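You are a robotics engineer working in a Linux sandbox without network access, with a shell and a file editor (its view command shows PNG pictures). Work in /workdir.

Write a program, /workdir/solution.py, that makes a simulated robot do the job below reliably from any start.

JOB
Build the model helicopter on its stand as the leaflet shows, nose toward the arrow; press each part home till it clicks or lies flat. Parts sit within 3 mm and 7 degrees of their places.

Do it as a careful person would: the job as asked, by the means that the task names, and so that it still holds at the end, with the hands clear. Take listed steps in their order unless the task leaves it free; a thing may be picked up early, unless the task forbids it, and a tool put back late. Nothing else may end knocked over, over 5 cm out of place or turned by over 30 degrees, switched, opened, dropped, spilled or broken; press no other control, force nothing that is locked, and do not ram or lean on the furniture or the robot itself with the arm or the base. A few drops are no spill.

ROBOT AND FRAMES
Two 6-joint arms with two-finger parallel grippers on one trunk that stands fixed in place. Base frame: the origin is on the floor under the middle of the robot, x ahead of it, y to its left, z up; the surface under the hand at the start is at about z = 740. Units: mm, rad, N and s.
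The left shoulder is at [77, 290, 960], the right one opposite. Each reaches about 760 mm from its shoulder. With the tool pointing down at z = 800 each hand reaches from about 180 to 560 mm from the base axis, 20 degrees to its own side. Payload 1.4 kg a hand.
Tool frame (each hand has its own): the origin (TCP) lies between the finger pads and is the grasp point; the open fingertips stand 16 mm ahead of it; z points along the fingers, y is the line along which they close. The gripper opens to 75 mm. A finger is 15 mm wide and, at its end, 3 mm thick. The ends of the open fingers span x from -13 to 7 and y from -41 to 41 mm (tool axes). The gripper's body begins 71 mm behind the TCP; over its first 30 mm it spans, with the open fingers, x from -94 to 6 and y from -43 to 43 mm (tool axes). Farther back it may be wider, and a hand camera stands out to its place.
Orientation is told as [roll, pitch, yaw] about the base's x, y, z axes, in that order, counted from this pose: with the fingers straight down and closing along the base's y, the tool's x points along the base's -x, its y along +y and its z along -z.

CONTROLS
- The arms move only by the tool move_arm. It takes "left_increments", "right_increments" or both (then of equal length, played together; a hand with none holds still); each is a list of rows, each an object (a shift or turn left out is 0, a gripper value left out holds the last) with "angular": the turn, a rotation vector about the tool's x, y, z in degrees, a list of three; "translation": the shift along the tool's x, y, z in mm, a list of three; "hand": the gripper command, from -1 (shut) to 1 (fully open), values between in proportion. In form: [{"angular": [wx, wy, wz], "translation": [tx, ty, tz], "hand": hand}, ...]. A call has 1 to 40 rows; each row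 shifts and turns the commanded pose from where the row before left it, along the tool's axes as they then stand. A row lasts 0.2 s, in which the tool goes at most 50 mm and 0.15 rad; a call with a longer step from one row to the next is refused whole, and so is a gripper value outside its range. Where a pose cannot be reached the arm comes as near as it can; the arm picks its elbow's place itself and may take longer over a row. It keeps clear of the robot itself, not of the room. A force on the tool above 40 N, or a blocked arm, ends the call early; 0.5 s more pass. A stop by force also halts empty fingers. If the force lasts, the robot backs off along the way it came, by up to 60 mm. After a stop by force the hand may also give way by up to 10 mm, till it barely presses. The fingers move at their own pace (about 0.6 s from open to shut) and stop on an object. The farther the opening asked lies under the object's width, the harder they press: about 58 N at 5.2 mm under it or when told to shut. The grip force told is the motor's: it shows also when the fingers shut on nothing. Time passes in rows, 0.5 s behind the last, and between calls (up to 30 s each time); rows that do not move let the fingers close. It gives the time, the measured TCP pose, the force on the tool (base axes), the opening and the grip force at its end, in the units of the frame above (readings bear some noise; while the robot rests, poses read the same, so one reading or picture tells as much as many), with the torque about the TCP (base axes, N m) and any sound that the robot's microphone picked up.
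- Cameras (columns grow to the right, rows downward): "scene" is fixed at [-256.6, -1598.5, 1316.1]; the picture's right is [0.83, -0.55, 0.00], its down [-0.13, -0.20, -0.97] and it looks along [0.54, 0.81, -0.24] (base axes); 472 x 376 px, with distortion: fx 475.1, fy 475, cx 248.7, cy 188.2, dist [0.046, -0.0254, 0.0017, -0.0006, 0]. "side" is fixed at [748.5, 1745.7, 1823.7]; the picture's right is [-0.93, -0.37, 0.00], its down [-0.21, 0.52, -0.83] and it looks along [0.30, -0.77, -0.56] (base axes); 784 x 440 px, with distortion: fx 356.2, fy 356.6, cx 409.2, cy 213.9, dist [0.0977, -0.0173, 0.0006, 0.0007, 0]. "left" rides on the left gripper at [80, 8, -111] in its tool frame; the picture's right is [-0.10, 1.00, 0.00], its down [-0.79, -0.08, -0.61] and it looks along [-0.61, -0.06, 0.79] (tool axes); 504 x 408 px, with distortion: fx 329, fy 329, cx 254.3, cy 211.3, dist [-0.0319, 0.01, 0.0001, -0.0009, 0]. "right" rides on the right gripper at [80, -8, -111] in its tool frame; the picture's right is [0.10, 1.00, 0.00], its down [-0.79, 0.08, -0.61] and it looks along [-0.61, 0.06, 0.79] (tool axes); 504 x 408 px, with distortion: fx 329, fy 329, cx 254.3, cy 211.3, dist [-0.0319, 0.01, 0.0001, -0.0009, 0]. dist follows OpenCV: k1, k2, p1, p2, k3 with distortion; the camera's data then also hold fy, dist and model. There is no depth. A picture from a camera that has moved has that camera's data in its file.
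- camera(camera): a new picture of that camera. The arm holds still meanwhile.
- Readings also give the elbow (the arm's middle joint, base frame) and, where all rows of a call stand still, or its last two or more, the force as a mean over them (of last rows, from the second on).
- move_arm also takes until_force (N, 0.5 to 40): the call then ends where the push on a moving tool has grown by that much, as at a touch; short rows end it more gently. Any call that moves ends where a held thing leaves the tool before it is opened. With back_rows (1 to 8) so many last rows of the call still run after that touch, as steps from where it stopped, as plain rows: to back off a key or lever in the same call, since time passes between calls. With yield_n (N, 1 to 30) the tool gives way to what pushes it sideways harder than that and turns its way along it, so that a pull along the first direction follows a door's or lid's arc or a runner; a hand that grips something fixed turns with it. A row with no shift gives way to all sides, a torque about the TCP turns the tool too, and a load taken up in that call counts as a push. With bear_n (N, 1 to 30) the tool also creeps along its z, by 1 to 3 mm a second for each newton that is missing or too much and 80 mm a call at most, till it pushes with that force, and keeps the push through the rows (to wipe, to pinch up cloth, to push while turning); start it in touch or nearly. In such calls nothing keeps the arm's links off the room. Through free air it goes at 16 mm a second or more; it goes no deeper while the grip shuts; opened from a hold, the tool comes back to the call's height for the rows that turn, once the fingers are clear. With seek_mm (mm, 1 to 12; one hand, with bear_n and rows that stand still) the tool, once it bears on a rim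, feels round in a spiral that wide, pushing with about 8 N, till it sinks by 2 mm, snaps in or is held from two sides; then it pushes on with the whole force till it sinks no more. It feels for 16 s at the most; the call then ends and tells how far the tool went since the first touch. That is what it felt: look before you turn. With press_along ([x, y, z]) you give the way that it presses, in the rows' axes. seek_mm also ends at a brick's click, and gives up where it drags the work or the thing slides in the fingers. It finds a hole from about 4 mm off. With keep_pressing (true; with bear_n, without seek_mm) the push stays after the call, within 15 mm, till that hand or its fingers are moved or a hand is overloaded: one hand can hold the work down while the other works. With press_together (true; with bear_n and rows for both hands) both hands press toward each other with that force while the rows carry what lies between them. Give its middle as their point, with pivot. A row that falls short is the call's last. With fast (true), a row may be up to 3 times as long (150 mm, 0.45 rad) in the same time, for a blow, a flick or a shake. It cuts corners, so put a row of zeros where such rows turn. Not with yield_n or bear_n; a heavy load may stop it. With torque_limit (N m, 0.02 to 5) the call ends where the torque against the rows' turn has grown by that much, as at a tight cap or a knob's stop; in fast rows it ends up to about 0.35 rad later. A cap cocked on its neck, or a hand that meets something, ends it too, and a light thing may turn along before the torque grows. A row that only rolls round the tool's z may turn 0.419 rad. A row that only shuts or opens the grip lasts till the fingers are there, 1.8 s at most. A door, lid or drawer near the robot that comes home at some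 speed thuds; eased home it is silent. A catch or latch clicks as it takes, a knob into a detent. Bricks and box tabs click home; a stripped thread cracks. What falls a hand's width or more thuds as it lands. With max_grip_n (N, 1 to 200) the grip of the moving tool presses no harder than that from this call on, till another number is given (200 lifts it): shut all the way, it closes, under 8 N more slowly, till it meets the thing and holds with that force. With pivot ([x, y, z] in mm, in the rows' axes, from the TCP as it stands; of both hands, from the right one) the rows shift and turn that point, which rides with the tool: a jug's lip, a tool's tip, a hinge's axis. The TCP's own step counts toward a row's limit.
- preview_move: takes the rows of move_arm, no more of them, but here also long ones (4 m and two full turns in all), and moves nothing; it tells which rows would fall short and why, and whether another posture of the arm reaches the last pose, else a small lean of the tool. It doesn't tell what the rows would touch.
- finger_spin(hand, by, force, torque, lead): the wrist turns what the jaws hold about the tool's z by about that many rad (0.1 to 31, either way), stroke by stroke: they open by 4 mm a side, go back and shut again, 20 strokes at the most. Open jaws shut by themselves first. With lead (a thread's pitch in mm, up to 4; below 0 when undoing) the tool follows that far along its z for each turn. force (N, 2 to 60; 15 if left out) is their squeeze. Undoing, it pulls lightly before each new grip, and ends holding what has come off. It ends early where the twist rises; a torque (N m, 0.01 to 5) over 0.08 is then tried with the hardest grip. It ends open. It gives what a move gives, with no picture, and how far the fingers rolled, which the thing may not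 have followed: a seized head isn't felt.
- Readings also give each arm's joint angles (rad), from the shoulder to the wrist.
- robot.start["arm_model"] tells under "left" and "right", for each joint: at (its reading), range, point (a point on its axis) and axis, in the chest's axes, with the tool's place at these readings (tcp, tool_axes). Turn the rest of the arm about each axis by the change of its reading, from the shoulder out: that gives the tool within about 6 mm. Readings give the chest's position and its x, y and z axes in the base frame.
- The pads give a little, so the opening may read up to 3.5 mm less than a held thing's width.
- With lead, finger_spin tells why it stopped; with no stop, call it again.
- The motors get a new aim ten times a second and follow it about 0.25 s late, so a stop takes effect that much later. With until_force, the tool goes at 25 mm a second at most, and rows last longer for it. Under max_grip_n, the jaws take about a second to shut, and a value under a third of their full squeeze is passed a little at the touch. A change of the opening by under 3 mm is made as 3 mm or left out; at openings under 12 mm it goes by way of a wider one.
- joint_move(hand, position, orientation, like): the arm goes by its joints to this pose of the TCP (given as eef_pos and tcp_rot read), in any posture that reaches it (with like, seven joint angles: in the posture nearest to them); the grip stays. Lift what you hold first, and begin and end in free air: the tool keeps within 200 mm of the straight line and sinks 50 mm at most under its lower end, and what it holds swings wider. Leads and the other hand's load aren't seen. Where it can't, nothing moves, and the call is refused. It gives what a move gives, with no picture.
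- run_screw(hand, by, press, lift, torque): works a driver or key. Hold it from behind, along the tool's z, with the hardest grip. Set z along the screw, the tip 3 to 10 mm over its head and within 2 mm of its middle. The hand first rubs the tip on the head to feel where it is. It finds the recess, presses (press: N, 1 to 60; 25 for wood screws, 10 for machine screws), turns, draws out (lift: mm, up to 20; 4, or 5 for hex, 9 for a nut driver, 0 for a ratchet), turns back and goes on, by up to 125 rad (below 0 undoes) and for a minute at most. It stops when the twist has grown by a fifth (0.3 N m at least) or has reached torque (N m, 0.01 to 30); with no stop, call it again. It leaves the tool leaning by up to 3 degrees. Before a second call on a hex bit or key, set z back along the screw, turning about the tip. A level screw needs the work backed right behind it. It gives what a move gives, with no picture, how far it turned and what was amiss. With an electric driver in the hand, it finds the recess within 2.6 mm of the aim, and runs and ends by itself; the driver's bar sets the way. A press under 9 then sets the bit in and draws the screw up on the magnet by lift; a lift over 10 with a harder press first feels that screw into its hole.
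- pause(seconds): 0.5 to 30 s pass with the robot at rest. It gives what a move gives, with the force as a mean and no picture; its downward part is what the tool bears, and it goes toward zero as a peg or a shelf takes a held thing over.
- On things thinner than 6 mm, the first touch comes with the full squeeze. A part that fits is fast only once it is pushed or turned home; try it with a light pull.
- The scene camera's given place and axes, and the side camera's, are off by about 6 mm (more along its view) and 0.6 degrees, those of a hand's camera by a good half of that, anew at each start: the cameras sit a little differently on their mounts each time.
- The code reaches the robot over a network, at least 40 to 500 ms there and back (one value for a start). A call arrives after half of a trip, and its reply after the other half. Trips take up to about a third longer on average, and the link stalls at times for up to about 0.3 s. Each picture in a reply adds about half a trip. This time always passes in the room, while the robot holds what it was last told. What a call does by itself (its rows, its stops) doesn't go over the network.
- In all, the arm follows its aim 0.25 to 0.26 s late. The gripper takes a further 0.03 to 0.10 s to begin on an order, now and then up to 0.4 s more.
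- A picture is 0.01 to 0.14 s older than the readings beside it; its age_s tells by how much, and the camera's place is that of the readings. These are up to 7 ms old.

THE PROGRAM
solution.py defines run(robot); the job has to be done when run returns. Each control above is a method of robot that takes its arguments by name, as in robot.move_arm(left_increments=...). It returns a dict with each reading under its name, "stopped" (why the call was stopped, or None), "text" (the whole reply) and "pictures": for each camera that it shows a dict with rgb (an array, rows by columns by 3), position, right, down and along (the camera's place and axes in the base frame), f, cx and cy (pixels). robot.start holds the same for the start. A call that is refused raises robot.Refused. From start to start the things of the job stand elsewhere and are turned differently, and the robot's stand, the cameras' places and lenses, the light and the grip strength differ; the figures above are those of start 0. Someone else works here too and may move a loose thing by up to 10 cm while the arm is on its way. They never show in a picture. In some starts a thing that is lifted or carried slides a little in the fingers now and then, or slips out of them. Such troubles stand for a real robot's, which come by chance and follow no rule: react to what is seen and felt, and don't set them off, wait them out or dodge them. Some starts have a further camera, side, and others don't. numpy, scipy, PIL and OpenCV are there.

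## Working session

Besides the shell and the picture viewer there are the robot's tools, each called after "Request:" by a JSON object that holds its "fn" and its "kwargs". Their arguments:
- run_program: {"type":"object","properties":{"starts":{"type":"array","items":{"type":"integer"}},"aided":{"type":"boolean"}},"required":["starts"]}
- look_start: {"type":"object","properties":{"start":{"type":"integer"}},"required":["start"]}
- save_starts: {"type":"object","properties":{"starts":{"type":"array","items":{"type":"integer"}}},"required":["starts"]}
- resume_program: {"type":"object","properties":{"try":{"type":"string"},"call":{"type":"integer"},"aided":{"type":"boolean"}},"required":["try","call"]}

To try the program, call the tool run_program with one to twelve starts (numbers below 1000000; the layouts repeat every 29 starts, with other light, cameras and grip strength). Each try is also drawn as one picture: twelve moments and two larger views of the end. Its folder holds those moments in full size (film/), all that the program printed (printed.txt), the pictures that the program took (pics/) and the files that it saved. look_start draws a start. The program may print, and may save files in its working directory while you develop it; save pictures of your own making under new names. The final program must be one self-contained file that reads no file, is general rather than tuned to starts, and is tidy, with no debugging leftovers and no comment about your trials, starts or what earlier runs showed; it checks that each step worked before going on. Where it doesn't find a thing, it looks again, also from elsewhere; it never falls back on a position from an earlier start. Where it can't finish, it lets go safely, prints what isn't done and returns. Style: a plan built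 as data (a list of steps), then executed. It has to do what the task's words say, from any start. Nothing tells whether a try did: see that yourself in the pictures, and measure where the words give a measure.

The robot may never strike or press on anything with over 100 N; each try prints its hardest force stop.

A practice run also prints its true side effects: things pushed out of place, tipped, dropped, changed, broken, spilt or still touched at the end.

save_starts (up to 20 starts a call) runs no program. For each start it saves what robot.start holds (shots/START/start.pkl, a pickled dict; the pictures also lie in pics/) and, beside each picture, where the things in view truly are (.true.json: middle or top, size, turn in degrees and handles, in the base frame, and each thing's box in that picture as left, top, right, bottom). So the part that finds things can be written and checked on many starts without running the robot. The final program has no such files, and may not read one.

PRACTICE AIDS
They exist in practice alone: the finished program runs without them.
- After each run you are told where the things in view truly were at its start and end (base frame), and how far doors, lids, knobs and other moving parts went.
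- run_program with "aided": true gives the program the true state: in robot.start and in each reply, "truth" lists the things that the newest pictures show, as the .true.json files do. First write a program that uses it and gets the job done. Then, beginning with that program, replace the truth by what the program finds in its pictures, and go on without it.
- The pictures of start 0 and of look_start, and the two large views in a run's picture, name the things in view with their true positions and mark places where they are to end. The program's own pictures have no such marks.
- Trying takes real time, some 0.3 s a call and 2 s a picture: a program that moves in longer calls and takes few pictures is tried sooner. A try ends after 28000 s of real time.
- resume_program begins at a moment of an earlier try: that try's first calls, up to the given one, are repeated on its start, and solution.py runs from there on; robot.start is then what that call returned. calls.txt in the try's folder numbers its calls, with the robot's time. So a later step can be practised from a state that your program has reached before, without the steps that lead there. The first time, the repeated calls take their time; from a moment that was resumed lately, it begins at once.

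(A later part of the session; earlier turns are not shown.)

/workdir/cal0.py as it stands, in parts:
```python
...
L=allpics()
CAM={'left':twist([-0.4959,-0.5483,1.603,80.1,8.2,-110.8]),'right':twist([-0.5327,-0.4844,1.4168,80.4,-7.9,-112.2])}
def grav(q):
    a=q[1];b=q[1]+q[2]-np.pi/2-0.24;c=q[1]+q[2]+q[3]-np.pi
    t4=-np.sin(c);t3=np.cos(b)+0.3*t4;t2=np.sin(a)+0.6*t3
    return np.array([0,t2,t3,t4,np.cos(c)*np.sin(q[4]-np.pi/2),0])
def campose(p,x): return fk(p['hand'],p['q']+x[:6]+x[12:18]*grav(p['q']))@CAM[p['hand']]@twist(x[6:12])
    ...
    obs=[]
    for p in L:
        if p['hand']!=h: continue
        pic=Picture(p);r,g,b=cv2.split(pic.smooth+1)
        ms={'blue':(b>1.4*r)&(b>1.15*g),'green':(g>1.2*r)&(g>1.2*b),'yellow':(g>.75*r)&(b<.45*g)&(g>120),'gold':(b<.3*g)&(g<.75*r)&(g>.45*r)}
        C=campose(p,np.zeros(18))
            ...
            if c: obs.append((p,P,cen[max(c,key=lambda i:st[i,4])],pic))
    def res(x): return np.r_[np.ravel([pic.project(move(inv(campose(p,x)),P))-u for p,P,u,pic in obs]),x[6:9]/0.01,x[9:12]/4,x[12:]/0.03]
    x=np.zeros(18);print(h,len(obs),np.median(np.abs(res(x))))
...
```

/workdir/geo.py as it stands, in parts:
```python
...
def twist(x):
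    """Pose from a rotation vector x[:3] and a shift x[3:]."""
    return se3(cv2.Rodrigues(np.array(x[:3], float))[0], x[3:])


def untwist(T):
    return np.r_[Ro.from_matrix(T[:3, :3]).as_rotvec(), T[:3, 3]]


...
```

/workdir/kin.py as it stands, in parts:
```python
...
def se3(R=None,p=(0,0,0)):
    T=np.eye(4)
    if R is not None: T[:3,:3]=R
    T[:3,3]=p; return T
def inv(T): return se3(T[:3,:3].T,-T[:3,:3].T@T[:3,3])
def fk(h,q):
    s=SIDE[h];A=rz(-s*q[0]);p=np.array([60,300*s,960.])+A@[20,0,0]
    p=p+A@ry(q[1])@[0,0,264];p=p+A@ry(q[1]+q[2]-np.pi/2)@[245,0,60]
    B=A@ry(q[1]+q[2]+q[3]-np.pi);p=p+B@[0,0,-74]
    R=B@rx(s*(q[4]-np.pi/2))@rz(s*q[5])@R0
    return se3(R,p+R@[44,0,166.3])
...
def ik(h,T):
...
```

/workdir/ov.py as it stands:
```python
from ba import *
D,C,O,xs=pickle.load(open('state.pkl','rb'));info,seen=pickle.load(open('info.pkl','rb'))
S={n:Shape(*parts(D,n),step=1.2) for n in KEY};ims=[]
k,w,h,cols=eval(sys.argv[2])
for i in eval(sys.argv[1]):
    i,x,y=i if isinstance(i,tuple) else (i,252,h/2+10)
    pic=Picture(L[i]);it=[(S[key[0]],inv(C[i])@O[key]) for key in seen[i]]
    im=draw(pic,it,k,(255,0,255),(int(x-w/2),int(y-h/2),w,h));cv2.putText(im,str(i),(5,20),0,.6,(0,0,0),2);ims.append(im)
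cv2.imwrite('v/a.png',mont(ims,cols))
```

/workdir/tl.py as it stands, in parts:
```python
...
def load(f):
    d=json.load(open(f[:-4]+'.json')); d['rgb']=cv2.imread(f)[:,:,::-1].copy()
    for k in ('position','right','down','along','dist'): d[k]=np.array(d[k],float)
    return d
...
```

View /workdir/v/a.png

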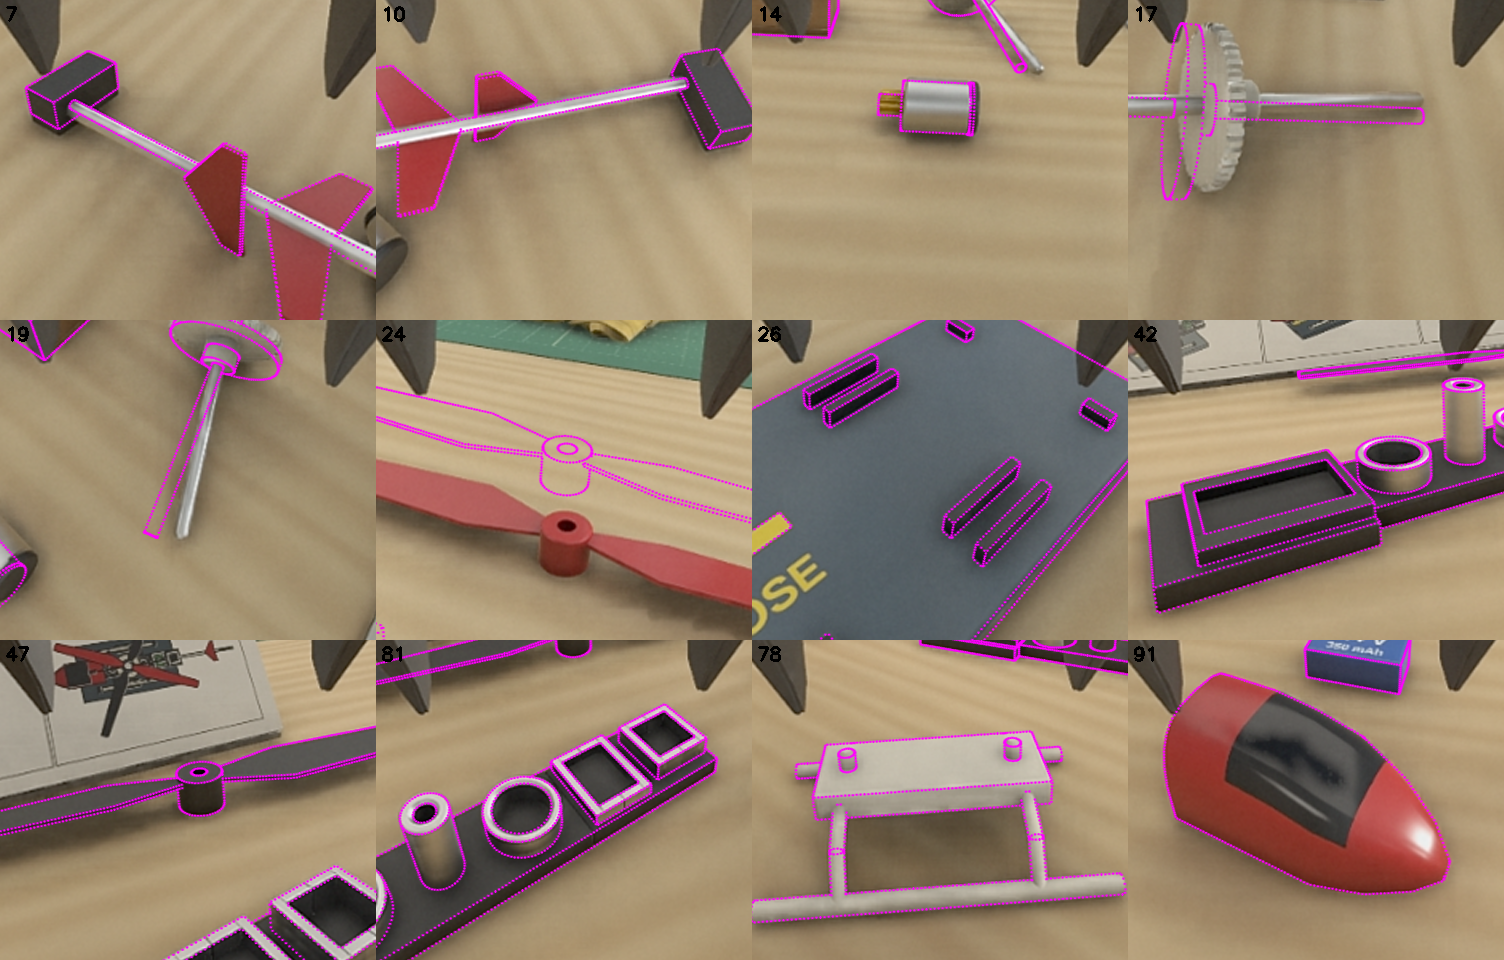

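```bash
cd /workdir; cat > an.py <<'E'
from ba import *
D,C,O,xs=pickle.load(open('state.pkl','rb'));info,seen=pickle.load(open('info.pkl','rb'))
h=sys.argv[1];x=xs[h]
print(np.degrees(x[:6]),np.degrees(x[6:9]),x[9:12],np.degrees(x[12:]))
for i in C:
    p=L[i]
    if p['hand']!=h: continue
    sd=np.sqrt(np.diag(np.linalg.inv(info[i])));M=CAM[h]@twist(x[6:12]);T=C[i]@inv(M);T0=fk(h,p['q']);T1=campose(p,x)@inv(M)
    rep=se3(np.array([p['right'],p['down'],p['along']]).T,p['position'])
    if sd[3:].max()<float(sys.argv[2]): print(i,p['q'],'raw',np.degrees(untwist(T@inv(T0))[:3]).round(1),(T-T0)[:3,3].round(1),'res',np.degrees(untwist(T@inv(T1))[:3]),(T-T1)[:3,3].round(1),(rep@inv(CAM[h])-T0)[:3,3].round(1))
E
python3 an.py left 0.35 | cut -c1-190
```

```text
[ 0.6  -1.23  0.86 -0.58  1.62  0.49] [-0.14  0.16  0.06] [ 1.02 -0.86 -0.91] [ 0.    0.62 -0.25  0.68 -0.32  0.  ]
36 [0.35 0.61 1.44 1.02 1.12 0.08] raw [ 1.6 -1.  -0.1] [-0.4  1.  -1.9] res [ 0.02 -0.23 -0.07] [ 0.4  0.5 -0.4] [0.1 0.1 0.2]
37 [0.52 0.26 1.84 0.76 1.61 1.16] raw [ 1.2 -1.1  0.4] [-0.1  0.9  0.6] res [0.21 0.02 0.07] [ 0.2  0.  -0.2] [ 0.5  0.2 -0. ]
40 [-0.09  0.95  1.12  1.2   0.99 -1.81] raw [ 2.  -0.3 -0.5] [-0.2  0.2 -0.6] res [ 0.19 -0.31 -0.12] [ 0.6 -0.1  0.9] [0.5 0.9 0.1]
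41 [ 0.07  0.79  1.4   0.79  1.32 -1.  ] raw [ 1.6 -0.2  0.2] [-1.4  0.8  0.1] res [0.   0.09 0.03] [-0.6  0.6 -0.4] [-0.5  0.7 -1. ]
42 [ 0.09  0.45  2.15 -0.16  1.57 -0.01] raw [ 0.8 -0.4  0.8] [-1.9  0.9  1.8] res [-0.1  -0.14 -0.01] [0.2 0.9 0.3] [-0.1  0.3 -0.4]
43 [0.09 0.74 1.5  0.59 1.57 0.01] raw [ 1.1 -0.5  0.3] [-0.7 -0.1  1.2] res [-0.29 -0.15 -0.1 ] [0.3 0.2 0.4] [0.6 0.2 0.1]
44 [0.04 0.97 1.08 1.01 1.63 0.65] raw [ 1.3 -0.4 -0.1] [-0.3 -1.3  0.2] res [-0.27 -0.   -0.12] [-0.3 -0.9  0.6] [ 0.5  0.  -0.2]
45 [0.2  0.72 1.52 0.71 2.03 1.18] raw [ 1.1 -0.9  0.1] [-0.7 -0.7  2.4] res [-0.13 -0.07 -0.04] [-0.5 -0.2  0.5] [ 0.3 -0.1 -0.3]
46 [0.27 1.05 0.98 1.35 2.18 1.96] raw [ 1.3 -1.5 -0.3] [ 2.2 -0.9  1.2] res [ 0.02 -0.35  0.24] [ 0.4  0.3 -0.3] [ 0.5  0.2 -0.6]
49 [-0.45  0.81  1.4   1.05  0.99 -1.79] raw [ 1.7  0.6 -0.4] [-1.  -0.7 -0.6] res [-0.03 -0.01  0.02] [ 0.2 -1.   0.6] [0.1 0.  0.2]
57 [-0.27  0.99  1.    0.98  1.32 -1.  ] raw [1.4 0.2 0. ] [-0.7 -1.5  0.2] res [-0.16 -0.15 -0.15] [-0.3 -1.   0.3] [ 0.4  0.4 -0.2]
62 [0.47 0.72 1.67 0.05 1.57 0.  ] raw [ 1.  -0.8  1. ] [-0.4  1.2  1.3] res [ 0.14 -0.4   0.12] [1.9 1.2 0.6] [0.7 0.5 0.4]
63 [ 0.47  1.26  0.47  1.11  1.57 -0.  ] raw [ 1.5 -0.7  0.2] [-0.9 -1.3 -1.1] res [ 0.23 -0.06 -0.12] [-0.2 -0.1 -0.6] [ 0.1  0.2 -0.5]
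64 [0.65 1.23 0.47 1.28 2.05 1.24] raw [ 1.  -1.3  0.1] [ 0.2 -1.4 -0.6] res [ 0.15 -0.12  0.08] [ 0.3  0.3 -1.3] [ 0.1 -0.2 -0.6]
74 [ 0.28  0.27  2.17  0.55  1.31 -1.04] raw [ 1.8 -0.8  0. ] [-0.8  1.5  1.6] res [ 0.43  0.05 -0.12] [-0.4 -0.4  0.3] [ 0.   0.9 -0. ]
76 [0.34 0.2  2.28 0.36 1.57 0.  ] raw [ 1.3 -1.   0.3] [-0.8  1.1  1.5] res [ 0.12  0.   -0.1 ] [-0.3 -0.4  0. ] [-0.1  0.2 -0.2]
77 [0.28 0.42 2.01 0.63 1.63 0.64] raw [ 1.2 -1.1 -0.1] [0.  0.3 1. ] res [-0.13 -0.08 -0.17] [ 0.1 -0.9  0.3] [0.6 0.1 0.5]
78 [0.54 0.25 2.24 0.5  2.05 1.27] raw [ 1.  -1.5 -0.1] [0.3 0.4 2.5] res [ 0.22 -0.07 -0.14] [-0.3 -0.5  0. ] [ 0.5  0.4 -0. ]
79 [ 0.26  0.92  1.13  0.92  1.32 -1.  ] raw [ 1.8 -0.5  0.1] [-0.7 -0.3  0.4] res [ 0.31  0.05 -0.07] [ 0.  -0.2  0.3] [ 0.   1.  -0.4]
80 [ 0.28  0.41  2.24 -0.33  1.57 -0.  ] raw [ 0.8 -0.4  0.9] [-2.4  0.6  1.7] res [ 0.12 -0.03 -0.03] [-0.1  0.1  0.2] [-0.4 -0.4 -0.4]
81 [ 0.29  0.84  1.28  0.71  1.57 -0.  ] raw [ 1.4 -0.6  0.4] [-1.  -0.4  1.1] res [ 0.06 -0.01  0.07] [-0.   0.1  0.7] [-0.   0.2  0.2]
82 [0.25 1.15 0.7  1.21 1.63 0.66] raw [ 1.3 -0.7 -0.2] [-0.3 -1.7  0.2] res [-0.14 -0.05 -0.19] [-0.5 -0.8  0.9] [0.5 0.1 0.1]
83 [0.41 0.84 1.29 0.82 2.03 1.18] raw [ 1.1 -1.1  0.2] [-0.  -0.6  1.6] res [ 0.03 -0.17  0.1 ] [0.3 0.2 0.1] [0.7 0.4 0.1]
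84 [ 0.56  0.93  1.07  0.97  1.32 -1.02] raw [ 1.9 -1.   0.3] [ 0.3  0.7 -0.4] res [ 0.56 -0.05  0.13] [ 1.   0.7 -0.5] [ 0.2  0.6 -0.3]
85 [ 0.6   0.39  2.29 -0.34  1.57 -0.01] raw [ 0.9 -0.9  0.9] [-0.7  1.4  1.2] res [ 0.37 -0.32 -0.03] [ 1.3  0.1 -0.3] [0.2 0.3 0.2]
86 [ 0.61  0.83  1.27  0.73  1.57 -0.  ] raw [ 1.5 -1.   0.4] [-0.3  1.   0. ] res [ 0.44 -0.1   0.04] [ 0.8  1.2 -0.4] [ 0.8  1.1 -0. ]
87 [0.58 1.21 0.59 1.26 1.63 0.67] raw [ 1.3 -0.9 -0.1] [-0.8 -1.8 -1.9] res [ 0.17  0.11 -0.12] [-0.8 -0.9 -1.1] [-0.2  0.3 -0.5]
88 [0.75 0.87 1.25 0.84 2.04 1.2 ] raw [ 1.  -1.4  0.2] [ 0.6 -0.4  0.3] res [ 0.29 -0.1   0.15] [ 1.1  0.4 -1.2] [0.3 0.  0.1]
89 [-0.32  0.65  1.6   0.72  1.32 -1.  ] raw [1.4 0.2 0. ] [-1.3 -1.1  0.6] res [-0.23 -0.07 -0.12] [-0.3 -1.3 -0.3] [ 0.   0.2 -0.3]
```

```bash
cd /workdir; python3 - <<'E'
s=open('cal0.py').read()
s=s.replace("def grav(q):","""for p in L:
    rep=se3(np.array([p['right'],p['down'],p['along']]).T,p['position']);rep[:3,:3]=Ro.from_matrix(rep[:3,:3]).as_matrix()
    q=ik(p['hand'],rep@inv(CAM[p['hand']]));p['q0']=p['q'];p['q']=p['q'] if q is None else q
def grav(q):""")
s=s.replace("x[6:9]/0.01,x[9:12]/4,x[12:]/0.03]","x[6:9]/0.003,x[9:12]/1.5,x[12:]/0.01,np.ravel([(fk(h,p['q']+x[:6]+x[12:18]*grav(p['q']))-fk(h,p['q']))[:3,3]/2 for p,_,_,_ in obs])]").replace("<45 and","<55 and")
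open('cal0.py','w').write(s)
E
python3 cal0.py; python3 - <<'E'
import sys;sys.path.insert(0,'/workdir')
from ba import *
D,C,O,xs=pickle.load(open('state.pkl','rb'))
xs['right']=np.load('cal_right.npy')
for i in C:
    if L[i]['hand']=='right': C[i]=campose(L[i],xs['right'])
for k in ('mo','sh','ta','bl','re','sw','ru'): D[k]=dict(mdl.D[k])
O={k:v for k,v in O.items() if k[0] not in('motor','shaft','tail','block','upper','receiver','swash')}
pickle.dump((D,C,O,xs),open('state.pkl','wb'))
E
python3 ba.py "[(10,0),(8,0),(6,0),(6,0),(5,0),(4,0)]" | tail -1;  python3 ov.py "[0,(7,252,130),10,14,17,18,19,(24,252,130)]" "1.6,235,200,4"; python3 an.py right 0.5 | cut -c1-190
```

```text
left 68 0.0
[ 0.58 -0.47  0.47 -0.17  1.59  0.14] [0.16 0.45 0.06] [ 0.1   3.53 -0.15] [ 0.    0.26 -0.31  0.43 -0.02  0.  ] [0.36 0.83 1.89]
right 34 0.0
[ 0.7   3.01 -4.61  2.75  2.5   1.22] [0.65 0.88 0.14] [-0.15 -4.79  9.64] [ 0.   -1.32  2.56 -0.31  2.17  0.  ] [0.95 1.92 2.51]
4 0 [0.83 2.3 ] stand:0.43 swash:0.34 motor:0.76 tail:1.12 flybar:0.52 shaft:1.21 upper:1.01 receiver:0.36 frame:0.33 block:0.52 spacer:0.40 lower:0.37 battery:0.32 gear:0.30 canopy:0.25
[ 0.36  3.1  -2.77  2.    2.37  0.37] [1.06 0.48 0.12] [2.42 0.72 3.41] [ 0.   -0.95  0.75 -0.32  1.82  0.  ]
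6 [-0.15  0.39  2.13  0.8   1.05 -1.91] raw [-0.4  2.9  0. ] [ 0.7 -1.3 -5.4] res [ 0.71  0.34 -0.31] [ 1.2  1.2 -0.8] [ 0. -0. -0.]
7 [0.34 0.52 1.85 0.77 1.87 1.54] raw [-3.7  1.4  0.7] [-0.4 -7.  -3.7] res [-0.33  0.66  0.68] [-2.7 -1.1  0.8] [ 0. -0. -0.]
9 [ 0.3   0.2   2.45 -0.13  1.57 -0.  ] raw [-2.2  1.3 -0.8] [ 3.1 -5.  -8.6] res [ 0.12 -0.2   0.52] [ 0.1 -1.3 -1.8] [-0.  0.  0.]
10 [ 0.36  0.57  1.75  0.74  1.52 -0.64] raw [-1.4  1.  -0.2] [ 1.5 -7.1 -3.2] res [ 1.42 -0.05 -0.05] [ 0.4 -3.1  0.6] [ 0. -0.  0.]
11 [ 0.12  0.6   1.76  0.92  1.04 -1.82] raw [-1.9  1.7 -0.1] [ 0.2 -2.6 -3.7] res [-0.12 -0.3  -0.3 ] [ 0.9 -0.5  2. ] [ 0. -0.  0.]
14 [-0.14  0.3   2.32 -0.1   1.56 -0.  ] raw [-1.7  1.7 -1.3] [-2.8  0.4 -6.6] res [-0.29 -0.52 -0.04] [-3.9  4.8  0.9] [ 0.  0. -0.]
16 [-0.3   0.78  1.45  1.04  1.04 -1.82] raw [-0.1  2.8  1. ] [ 4.   3.3 -6.1] res [0.76 0.41 0.71] [ 6.3  4.3 -0.1] [-0. -0.  0.]
21 [0.33 1.15 0.71 1.3  1.86 1.54] raw [-3.6  0.9 -0.1] [-2.9 -4.5 -4.7] res [-0.4   0.41 -0.15] [-1.3  1.9  0.1] [-0. -0.  0.]
22 [0.3  0.57 1.85 0.1  1.57 0.01] raw [-2.3  1.3 -1.2] [ 0.1 -3.4 -8.8] res [-0.09  0.08  0.09] [-1.6 -0.2 -0.6] [ 0.  0. -0.]
25 [0.59 0.92 1.23 0.38 1.56 0.01] raw [-3.3  1.7 -1.8] [-0.4 -5.9 -7.3] res [-0.97  1.35 -0.52] [-1.  -2.7  0.8] [-0. -0.  0.]
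26 [0.65 1.1  0.8  1.25 1.85 1.54] raw [-4.1  0.3  0. ] [-0.3 -7.8 -5.1] res [-0.83  0.85 -0.06] [-1.  -1.5 -0.1] [ 0.  0. -0.]
27 [0.61 0.55 1.88 0.1  1.56 0.01] raw [-2.7  0.2 -1.1] [  3.4  -3.3 -11.3] res [-0.27 -0.29  0.15] [ 0.7 -0.8 -3.1] [-0. -0.  0.]
28 [ 0.65  1.29  0.5   1.32  1.5  -0.65] raw [-4.1  0.6 -0.4] [-0.4 -7.  -4.6] res [-1.35  0.7  -0.34] [ 1.5 -1.5 -0.7] [-0.  0.  0.]
29 [ 0.46  1.27  0.49  1.37  1.02 -1.77] raw [-2.8  1.8  0.1] [-8.8  5.2 -8.2] res [-0.72  0.86  0.02] [-4.5  8.3 -1.5] [ 0.  0. -0.]
30 [0.82 0.61 1.66 0.87 1.85 1.55] raw [-4.  -0.2 -0.2] [ 3.4 -9.6 -3.7] res [-0.71  0.67 -0.23] [-0.9 -5.3  1.1] [0. 0. 0.]
```

View /workdir/v/a.png

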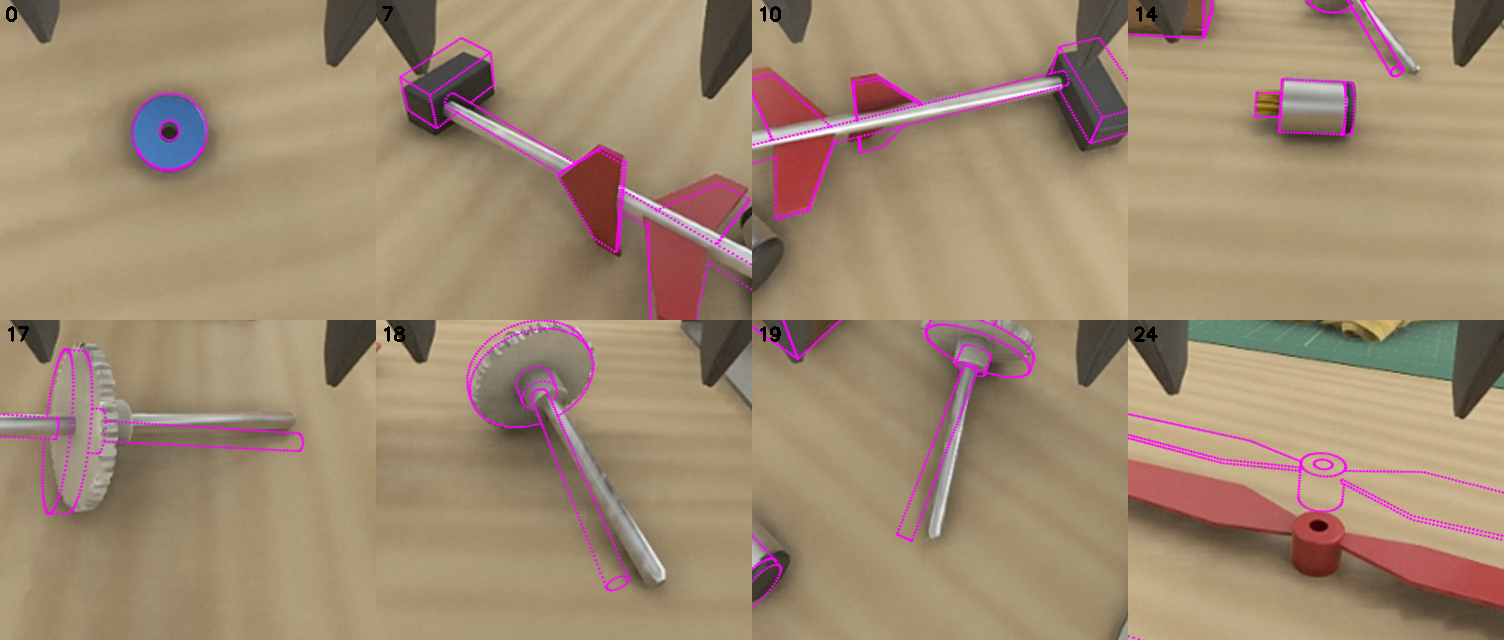

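```bash
cd /workdir; ls -la; cat kin.py; cat xlib.py
```

```text
total 196
drwxr-xr-x  7 agent agent  4096 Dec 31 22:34 .
drwxr-xr-x 22 root  root   4096 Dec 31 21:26 ..
-rw-r--r--  1 agent agent   678 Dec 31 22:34 an.py
-rw-r--r--  1 agent agent  5678 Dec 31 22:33 ba.py
-rw-r--r--  1 agent agent  2353 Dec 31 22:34 cal0.py
-rw-r--r--  1 agent agent   272 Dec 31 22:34 cal_left.npy
-rw-r--r--  1 agent agent   272 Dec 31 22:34 cal_right.npy
-rw-r--r--  1 agent agent   793 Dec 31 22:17 e1.py
-rw-r--r--  1 agent agent   676 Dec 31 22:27 e2.py
-rw-r--r--  1 agent agent  6200 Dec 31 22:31 geo.py
-rw-r--r--  1 agent agent 63263 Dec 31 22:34 info.pkl
-rw-r--r--  1 agent agent  1887 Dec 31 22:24 kin.py
-rw-r--r--  1 agent agent  6185 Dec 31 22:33 mdl.py
-rw-r--r--  1 agent agent  1718 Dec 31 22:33 ortho.py
-rw-r--r--  1 agent agent   508 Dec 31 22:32 ov.py
drwxr-xr-x  2 agent agent  4096 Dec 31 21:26 pics
drwxr-xr-x 11 agent agent  4096 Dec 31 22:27 runs
drwxr-xr-x 42 agent agent  4096 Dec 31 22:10 shots
-rw-r--r--  1 agent agent  5521 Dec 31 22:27 solution.py
drwxr-xr-x  3 agent agent  4096 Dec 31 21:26 start0
-rw-r--r--  1 agent agent 23494 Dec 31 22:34 state.pkl
-rw-r--r--  1 agent agent  1656 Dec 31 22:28 tl.py
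drwxr-xr-x  2 agent agent  4096 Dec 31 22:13 v
-rw-r--r--  1 agent agent  2958 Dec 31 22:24 xlib.py
import numpy as np
from scipy.spatial.transform import Rotation as Ro
R0=np.diag([-1.,1,-1])
SIDE={'left':1.,'right':-1.}
LO=np.array([-2.583,-1.535,0.35,-1.48,0.1,-2.03]);HI=np.array([3.019,2.0,3.0,1.48,3.0,2.03])
def rx(a): c,s=np.cos(a),np.sin(a); return np.array([[1,0,0],[0,c,-s],[0,s,c]])
def ry(a): c,s=np.cos(a),np.sin(a); return np.array([[c,0,s],[0,1,0],[-s,0,c]])
def rz(a): c,s=np.cos(a),np.sin(a); return np.array([[c,-s,0],[s,c,0],[0,0,1]])
def se3(R=None,p=(0,0,0)):
    T=np.eye(4)
    if R is not None: T[:3,:3]=R
    T[:3,3]=p; return T
def inv(T): return se3(T[:3,:3].T,-T[:3,:3].T@T[:3,3])
def fk(h,q):
    s=SIDE[h];A=rz(-s*q[0]);p=np.array([60,300*s,960.])+A@[20,0,0]
    p=p+A@ry(q[1])@[0,0,264];p=p+A@ry(q[1]+q[2]-np.pi/2)@[245,0,60]
    B=A@ry(q[1]+q[2]+q[3]-np.pi);p=p+B@[0,0,-74]
    R=B@rx(s*(q[4]-np.pi/2))@rz(s*q[5])@R0
    return se3(R,p+R@[44,0,166.3])
L2=np.hypot(245,60);A2=np.arctan2(60,245)
def ik(h,T):
    s=SIDE[h];w=T[:3,3]-T[:3,:3]@[44,0,166.3]-[60,300*s,960]
    a=np.arctan2(w[1],w[0]);M=rz(-a)@T[:3,:3]@R0
    b=np.arctan2(M[0,2],M[2,2]);c=-np.arcsin(np.clip(M[1,2],-1,1));d=np.arctan2(M[1,0],M[1,1])
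    r=np.hypot(w[0],w[1])-20+74*np.sin(b);z=w[2]+74*np.cos(b)
    k=(r*r+z*z-264**2-L2**2)/(2*264*L2)
    if abs(k)>1: return None
    e=np.arccos(k);q2=np.arctan2(r,z)-np.arctan2(L2*np.sin(e),264+L2*k);q3=e+A2
    q=np.array([-s*a,q2,q3,b+np.pi-q2-q3,np.pi/2+s*c,s*d])
    return q if np.all(q>LO) and np.all(q<HI) else None
def joints(r,h): return np.array(r[h+'_joint angles'])[[0,1,3,4,5,6]]
def read_pose(r,h): return se3(Ro.from_euler('xyz',r[h+'_tcp_rot']).as_matrix()@R0,r[h+'_eef_pos'])
def rpy(T): return [float(a) for a in Ro.from_matrix(T[:3,:3]@R0).as_euler('xyz')]
def row(A,B):
    D=inv(A)@B
    return {'translation':[float(x) for x in D[:3,3]],'angular':[float(x) for x in Ro.from_matrix(D[:3,:3]).as_rotvec(degrees=True)]}
import pickle,time
CAM={'left':se3(np.array([[-.1,.995,0],[-.788,-.079,-.61],[-.607,-.061,.792]]).T,[80,8,-111]),'right':se3(np.array([[.1,.995,0],[-.788,.079,-.61],[-.607,.061,.792]]).T,[80,-8,-111])}
GP=np.array([[x,y,z] for x,y,z in [(7,41,16),(-13,41,16),(6,45,-71),(-94,45,-71),(-94,45,-101),(105,25,-100),(105,25,-140)] for y in (y,-y)],float)
class X:
    def __init__(s,robot):
        s.r=robot;s.last=robot.start;s.cmd={h:read_pose(robot.start,h) for h in SIDE};s.pics=[]
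    def rows(s,h,Ts,hand=None,**kw):
        rows=[];C=s.cmd[h]
        for T in Ts:
            r=row(C,T);n=int(max(1,np.ceil(np.linalg.norm(r['translation'])/45),np.ceil(np.linalg.norm(r['angular'])/8.3)))
            w=Ro.from_matrix(C[:3,:3].T@T[:3,:3]).as_rotvec();A=C
            for i in range(1,n+1):
                B=se3(C[:3,:3]@Ro.from_rotvec(w*i/n).as_matrix(),C[:3,3]+(T-C)[:3,3]*i/n);rows.append(row(A,B));A=B
            C=T
        if hand is not None:
            for r in rows:r['hand']=hand
        rows+=[{}]
        for i in range(0,len(rows),40):
            s.last=s.r.move_arm(**{h+'_increments':rows[i:i+40]},**kw)
            if s.last['stopped']: print('STOP',s.last['stopped']);C=read_pose(s.last,h);break
        if np.linalg.norm((read_pose(s.last,h)-C)[:3,3])>15:
            print('SHORT',s.last['text'][:300],[k for k in s.last]);C=read_pose(s.last,h);s.last=s.r.joint_move(hand=h,position=list(C[:3,3]),orientation=rpy(C))
        s.cmd[h]=C;return s.last
    def up(s,h,T,z=900):
        for k in range(60):
            if (GP@T[:3,:3].T+T[:3,3])[:,2].min()>z-50: break
            U=T.copy();U[2,3]+=10
            while ik(h,U) is None:
                d=np.array([60,300*SIDE[h]])-U[:2,3];U[:2,3]+=5*d/np.linalg.norm(d)
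                if np.linalg.norm(d)<50: return T
            T=U
        return T
    def go(s,h,T,z=900):
        A=s.up(h,s.cmd[h],z);B=s.up(h,T,z);qa,qb=ik(h,A),ik(h,B)
        if qa is None: qa=joints(s.last,h)
        n=int(max(1,np.ceil(np.abs(qa-qb).max()/0.1)))
        P=[fk(h,qa+(qb-qa)*i/n) for i in range(1,n)]
        return s.rows(h,[A]+[s.up(h,p,z-10) for p in P]+[B,T])
    def snap(s,h,tag=''):
        r=s.r.camera(camera=h)
        if not s.pics: print(list(r))
        p=dict(r['pictures'][h]);r={**s.last,**r};p.update(hand=h,tag=tag,q=joints(r,h),T=read_pose(r,h),w=r[h+'_gripper_width'],truth=r.get('truth'),cmd=s.cmd[h].copy(),oq=joints(r,'left' if h=='right' else 'right'));s.pics.append(p);return p
    def save(s): pickle.dump(s.pics,open('pics.pkl','wb'))
    def park(s,h): s.go(h,fk(h,[-0.7,-0.3,2.0,1.3,np.pi/2,0]),980)
def view(h,P,az,pitch,dist,off=0.25):
    R=rz(az)@ry(-pitch)@R0;C=R@CAM[h][:3,:3];d=C@[0,-np.sin(off),np.cos(off)]
    return se3(R,np.array(P)-dist*d-R@CAM[h][:3,3])
def ok(h,T,zmin=787):
    G=GP@T[:3,:3].T+T[:3,3];q=ik(h,T)
    return q is not None and q[2]>0.45 and q[1]>-0.6 and G[:,2].min()>zmin and (G[:,0]<640+0.6*(G[:,2]-740)).all() and G[:,0].min()>190
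```

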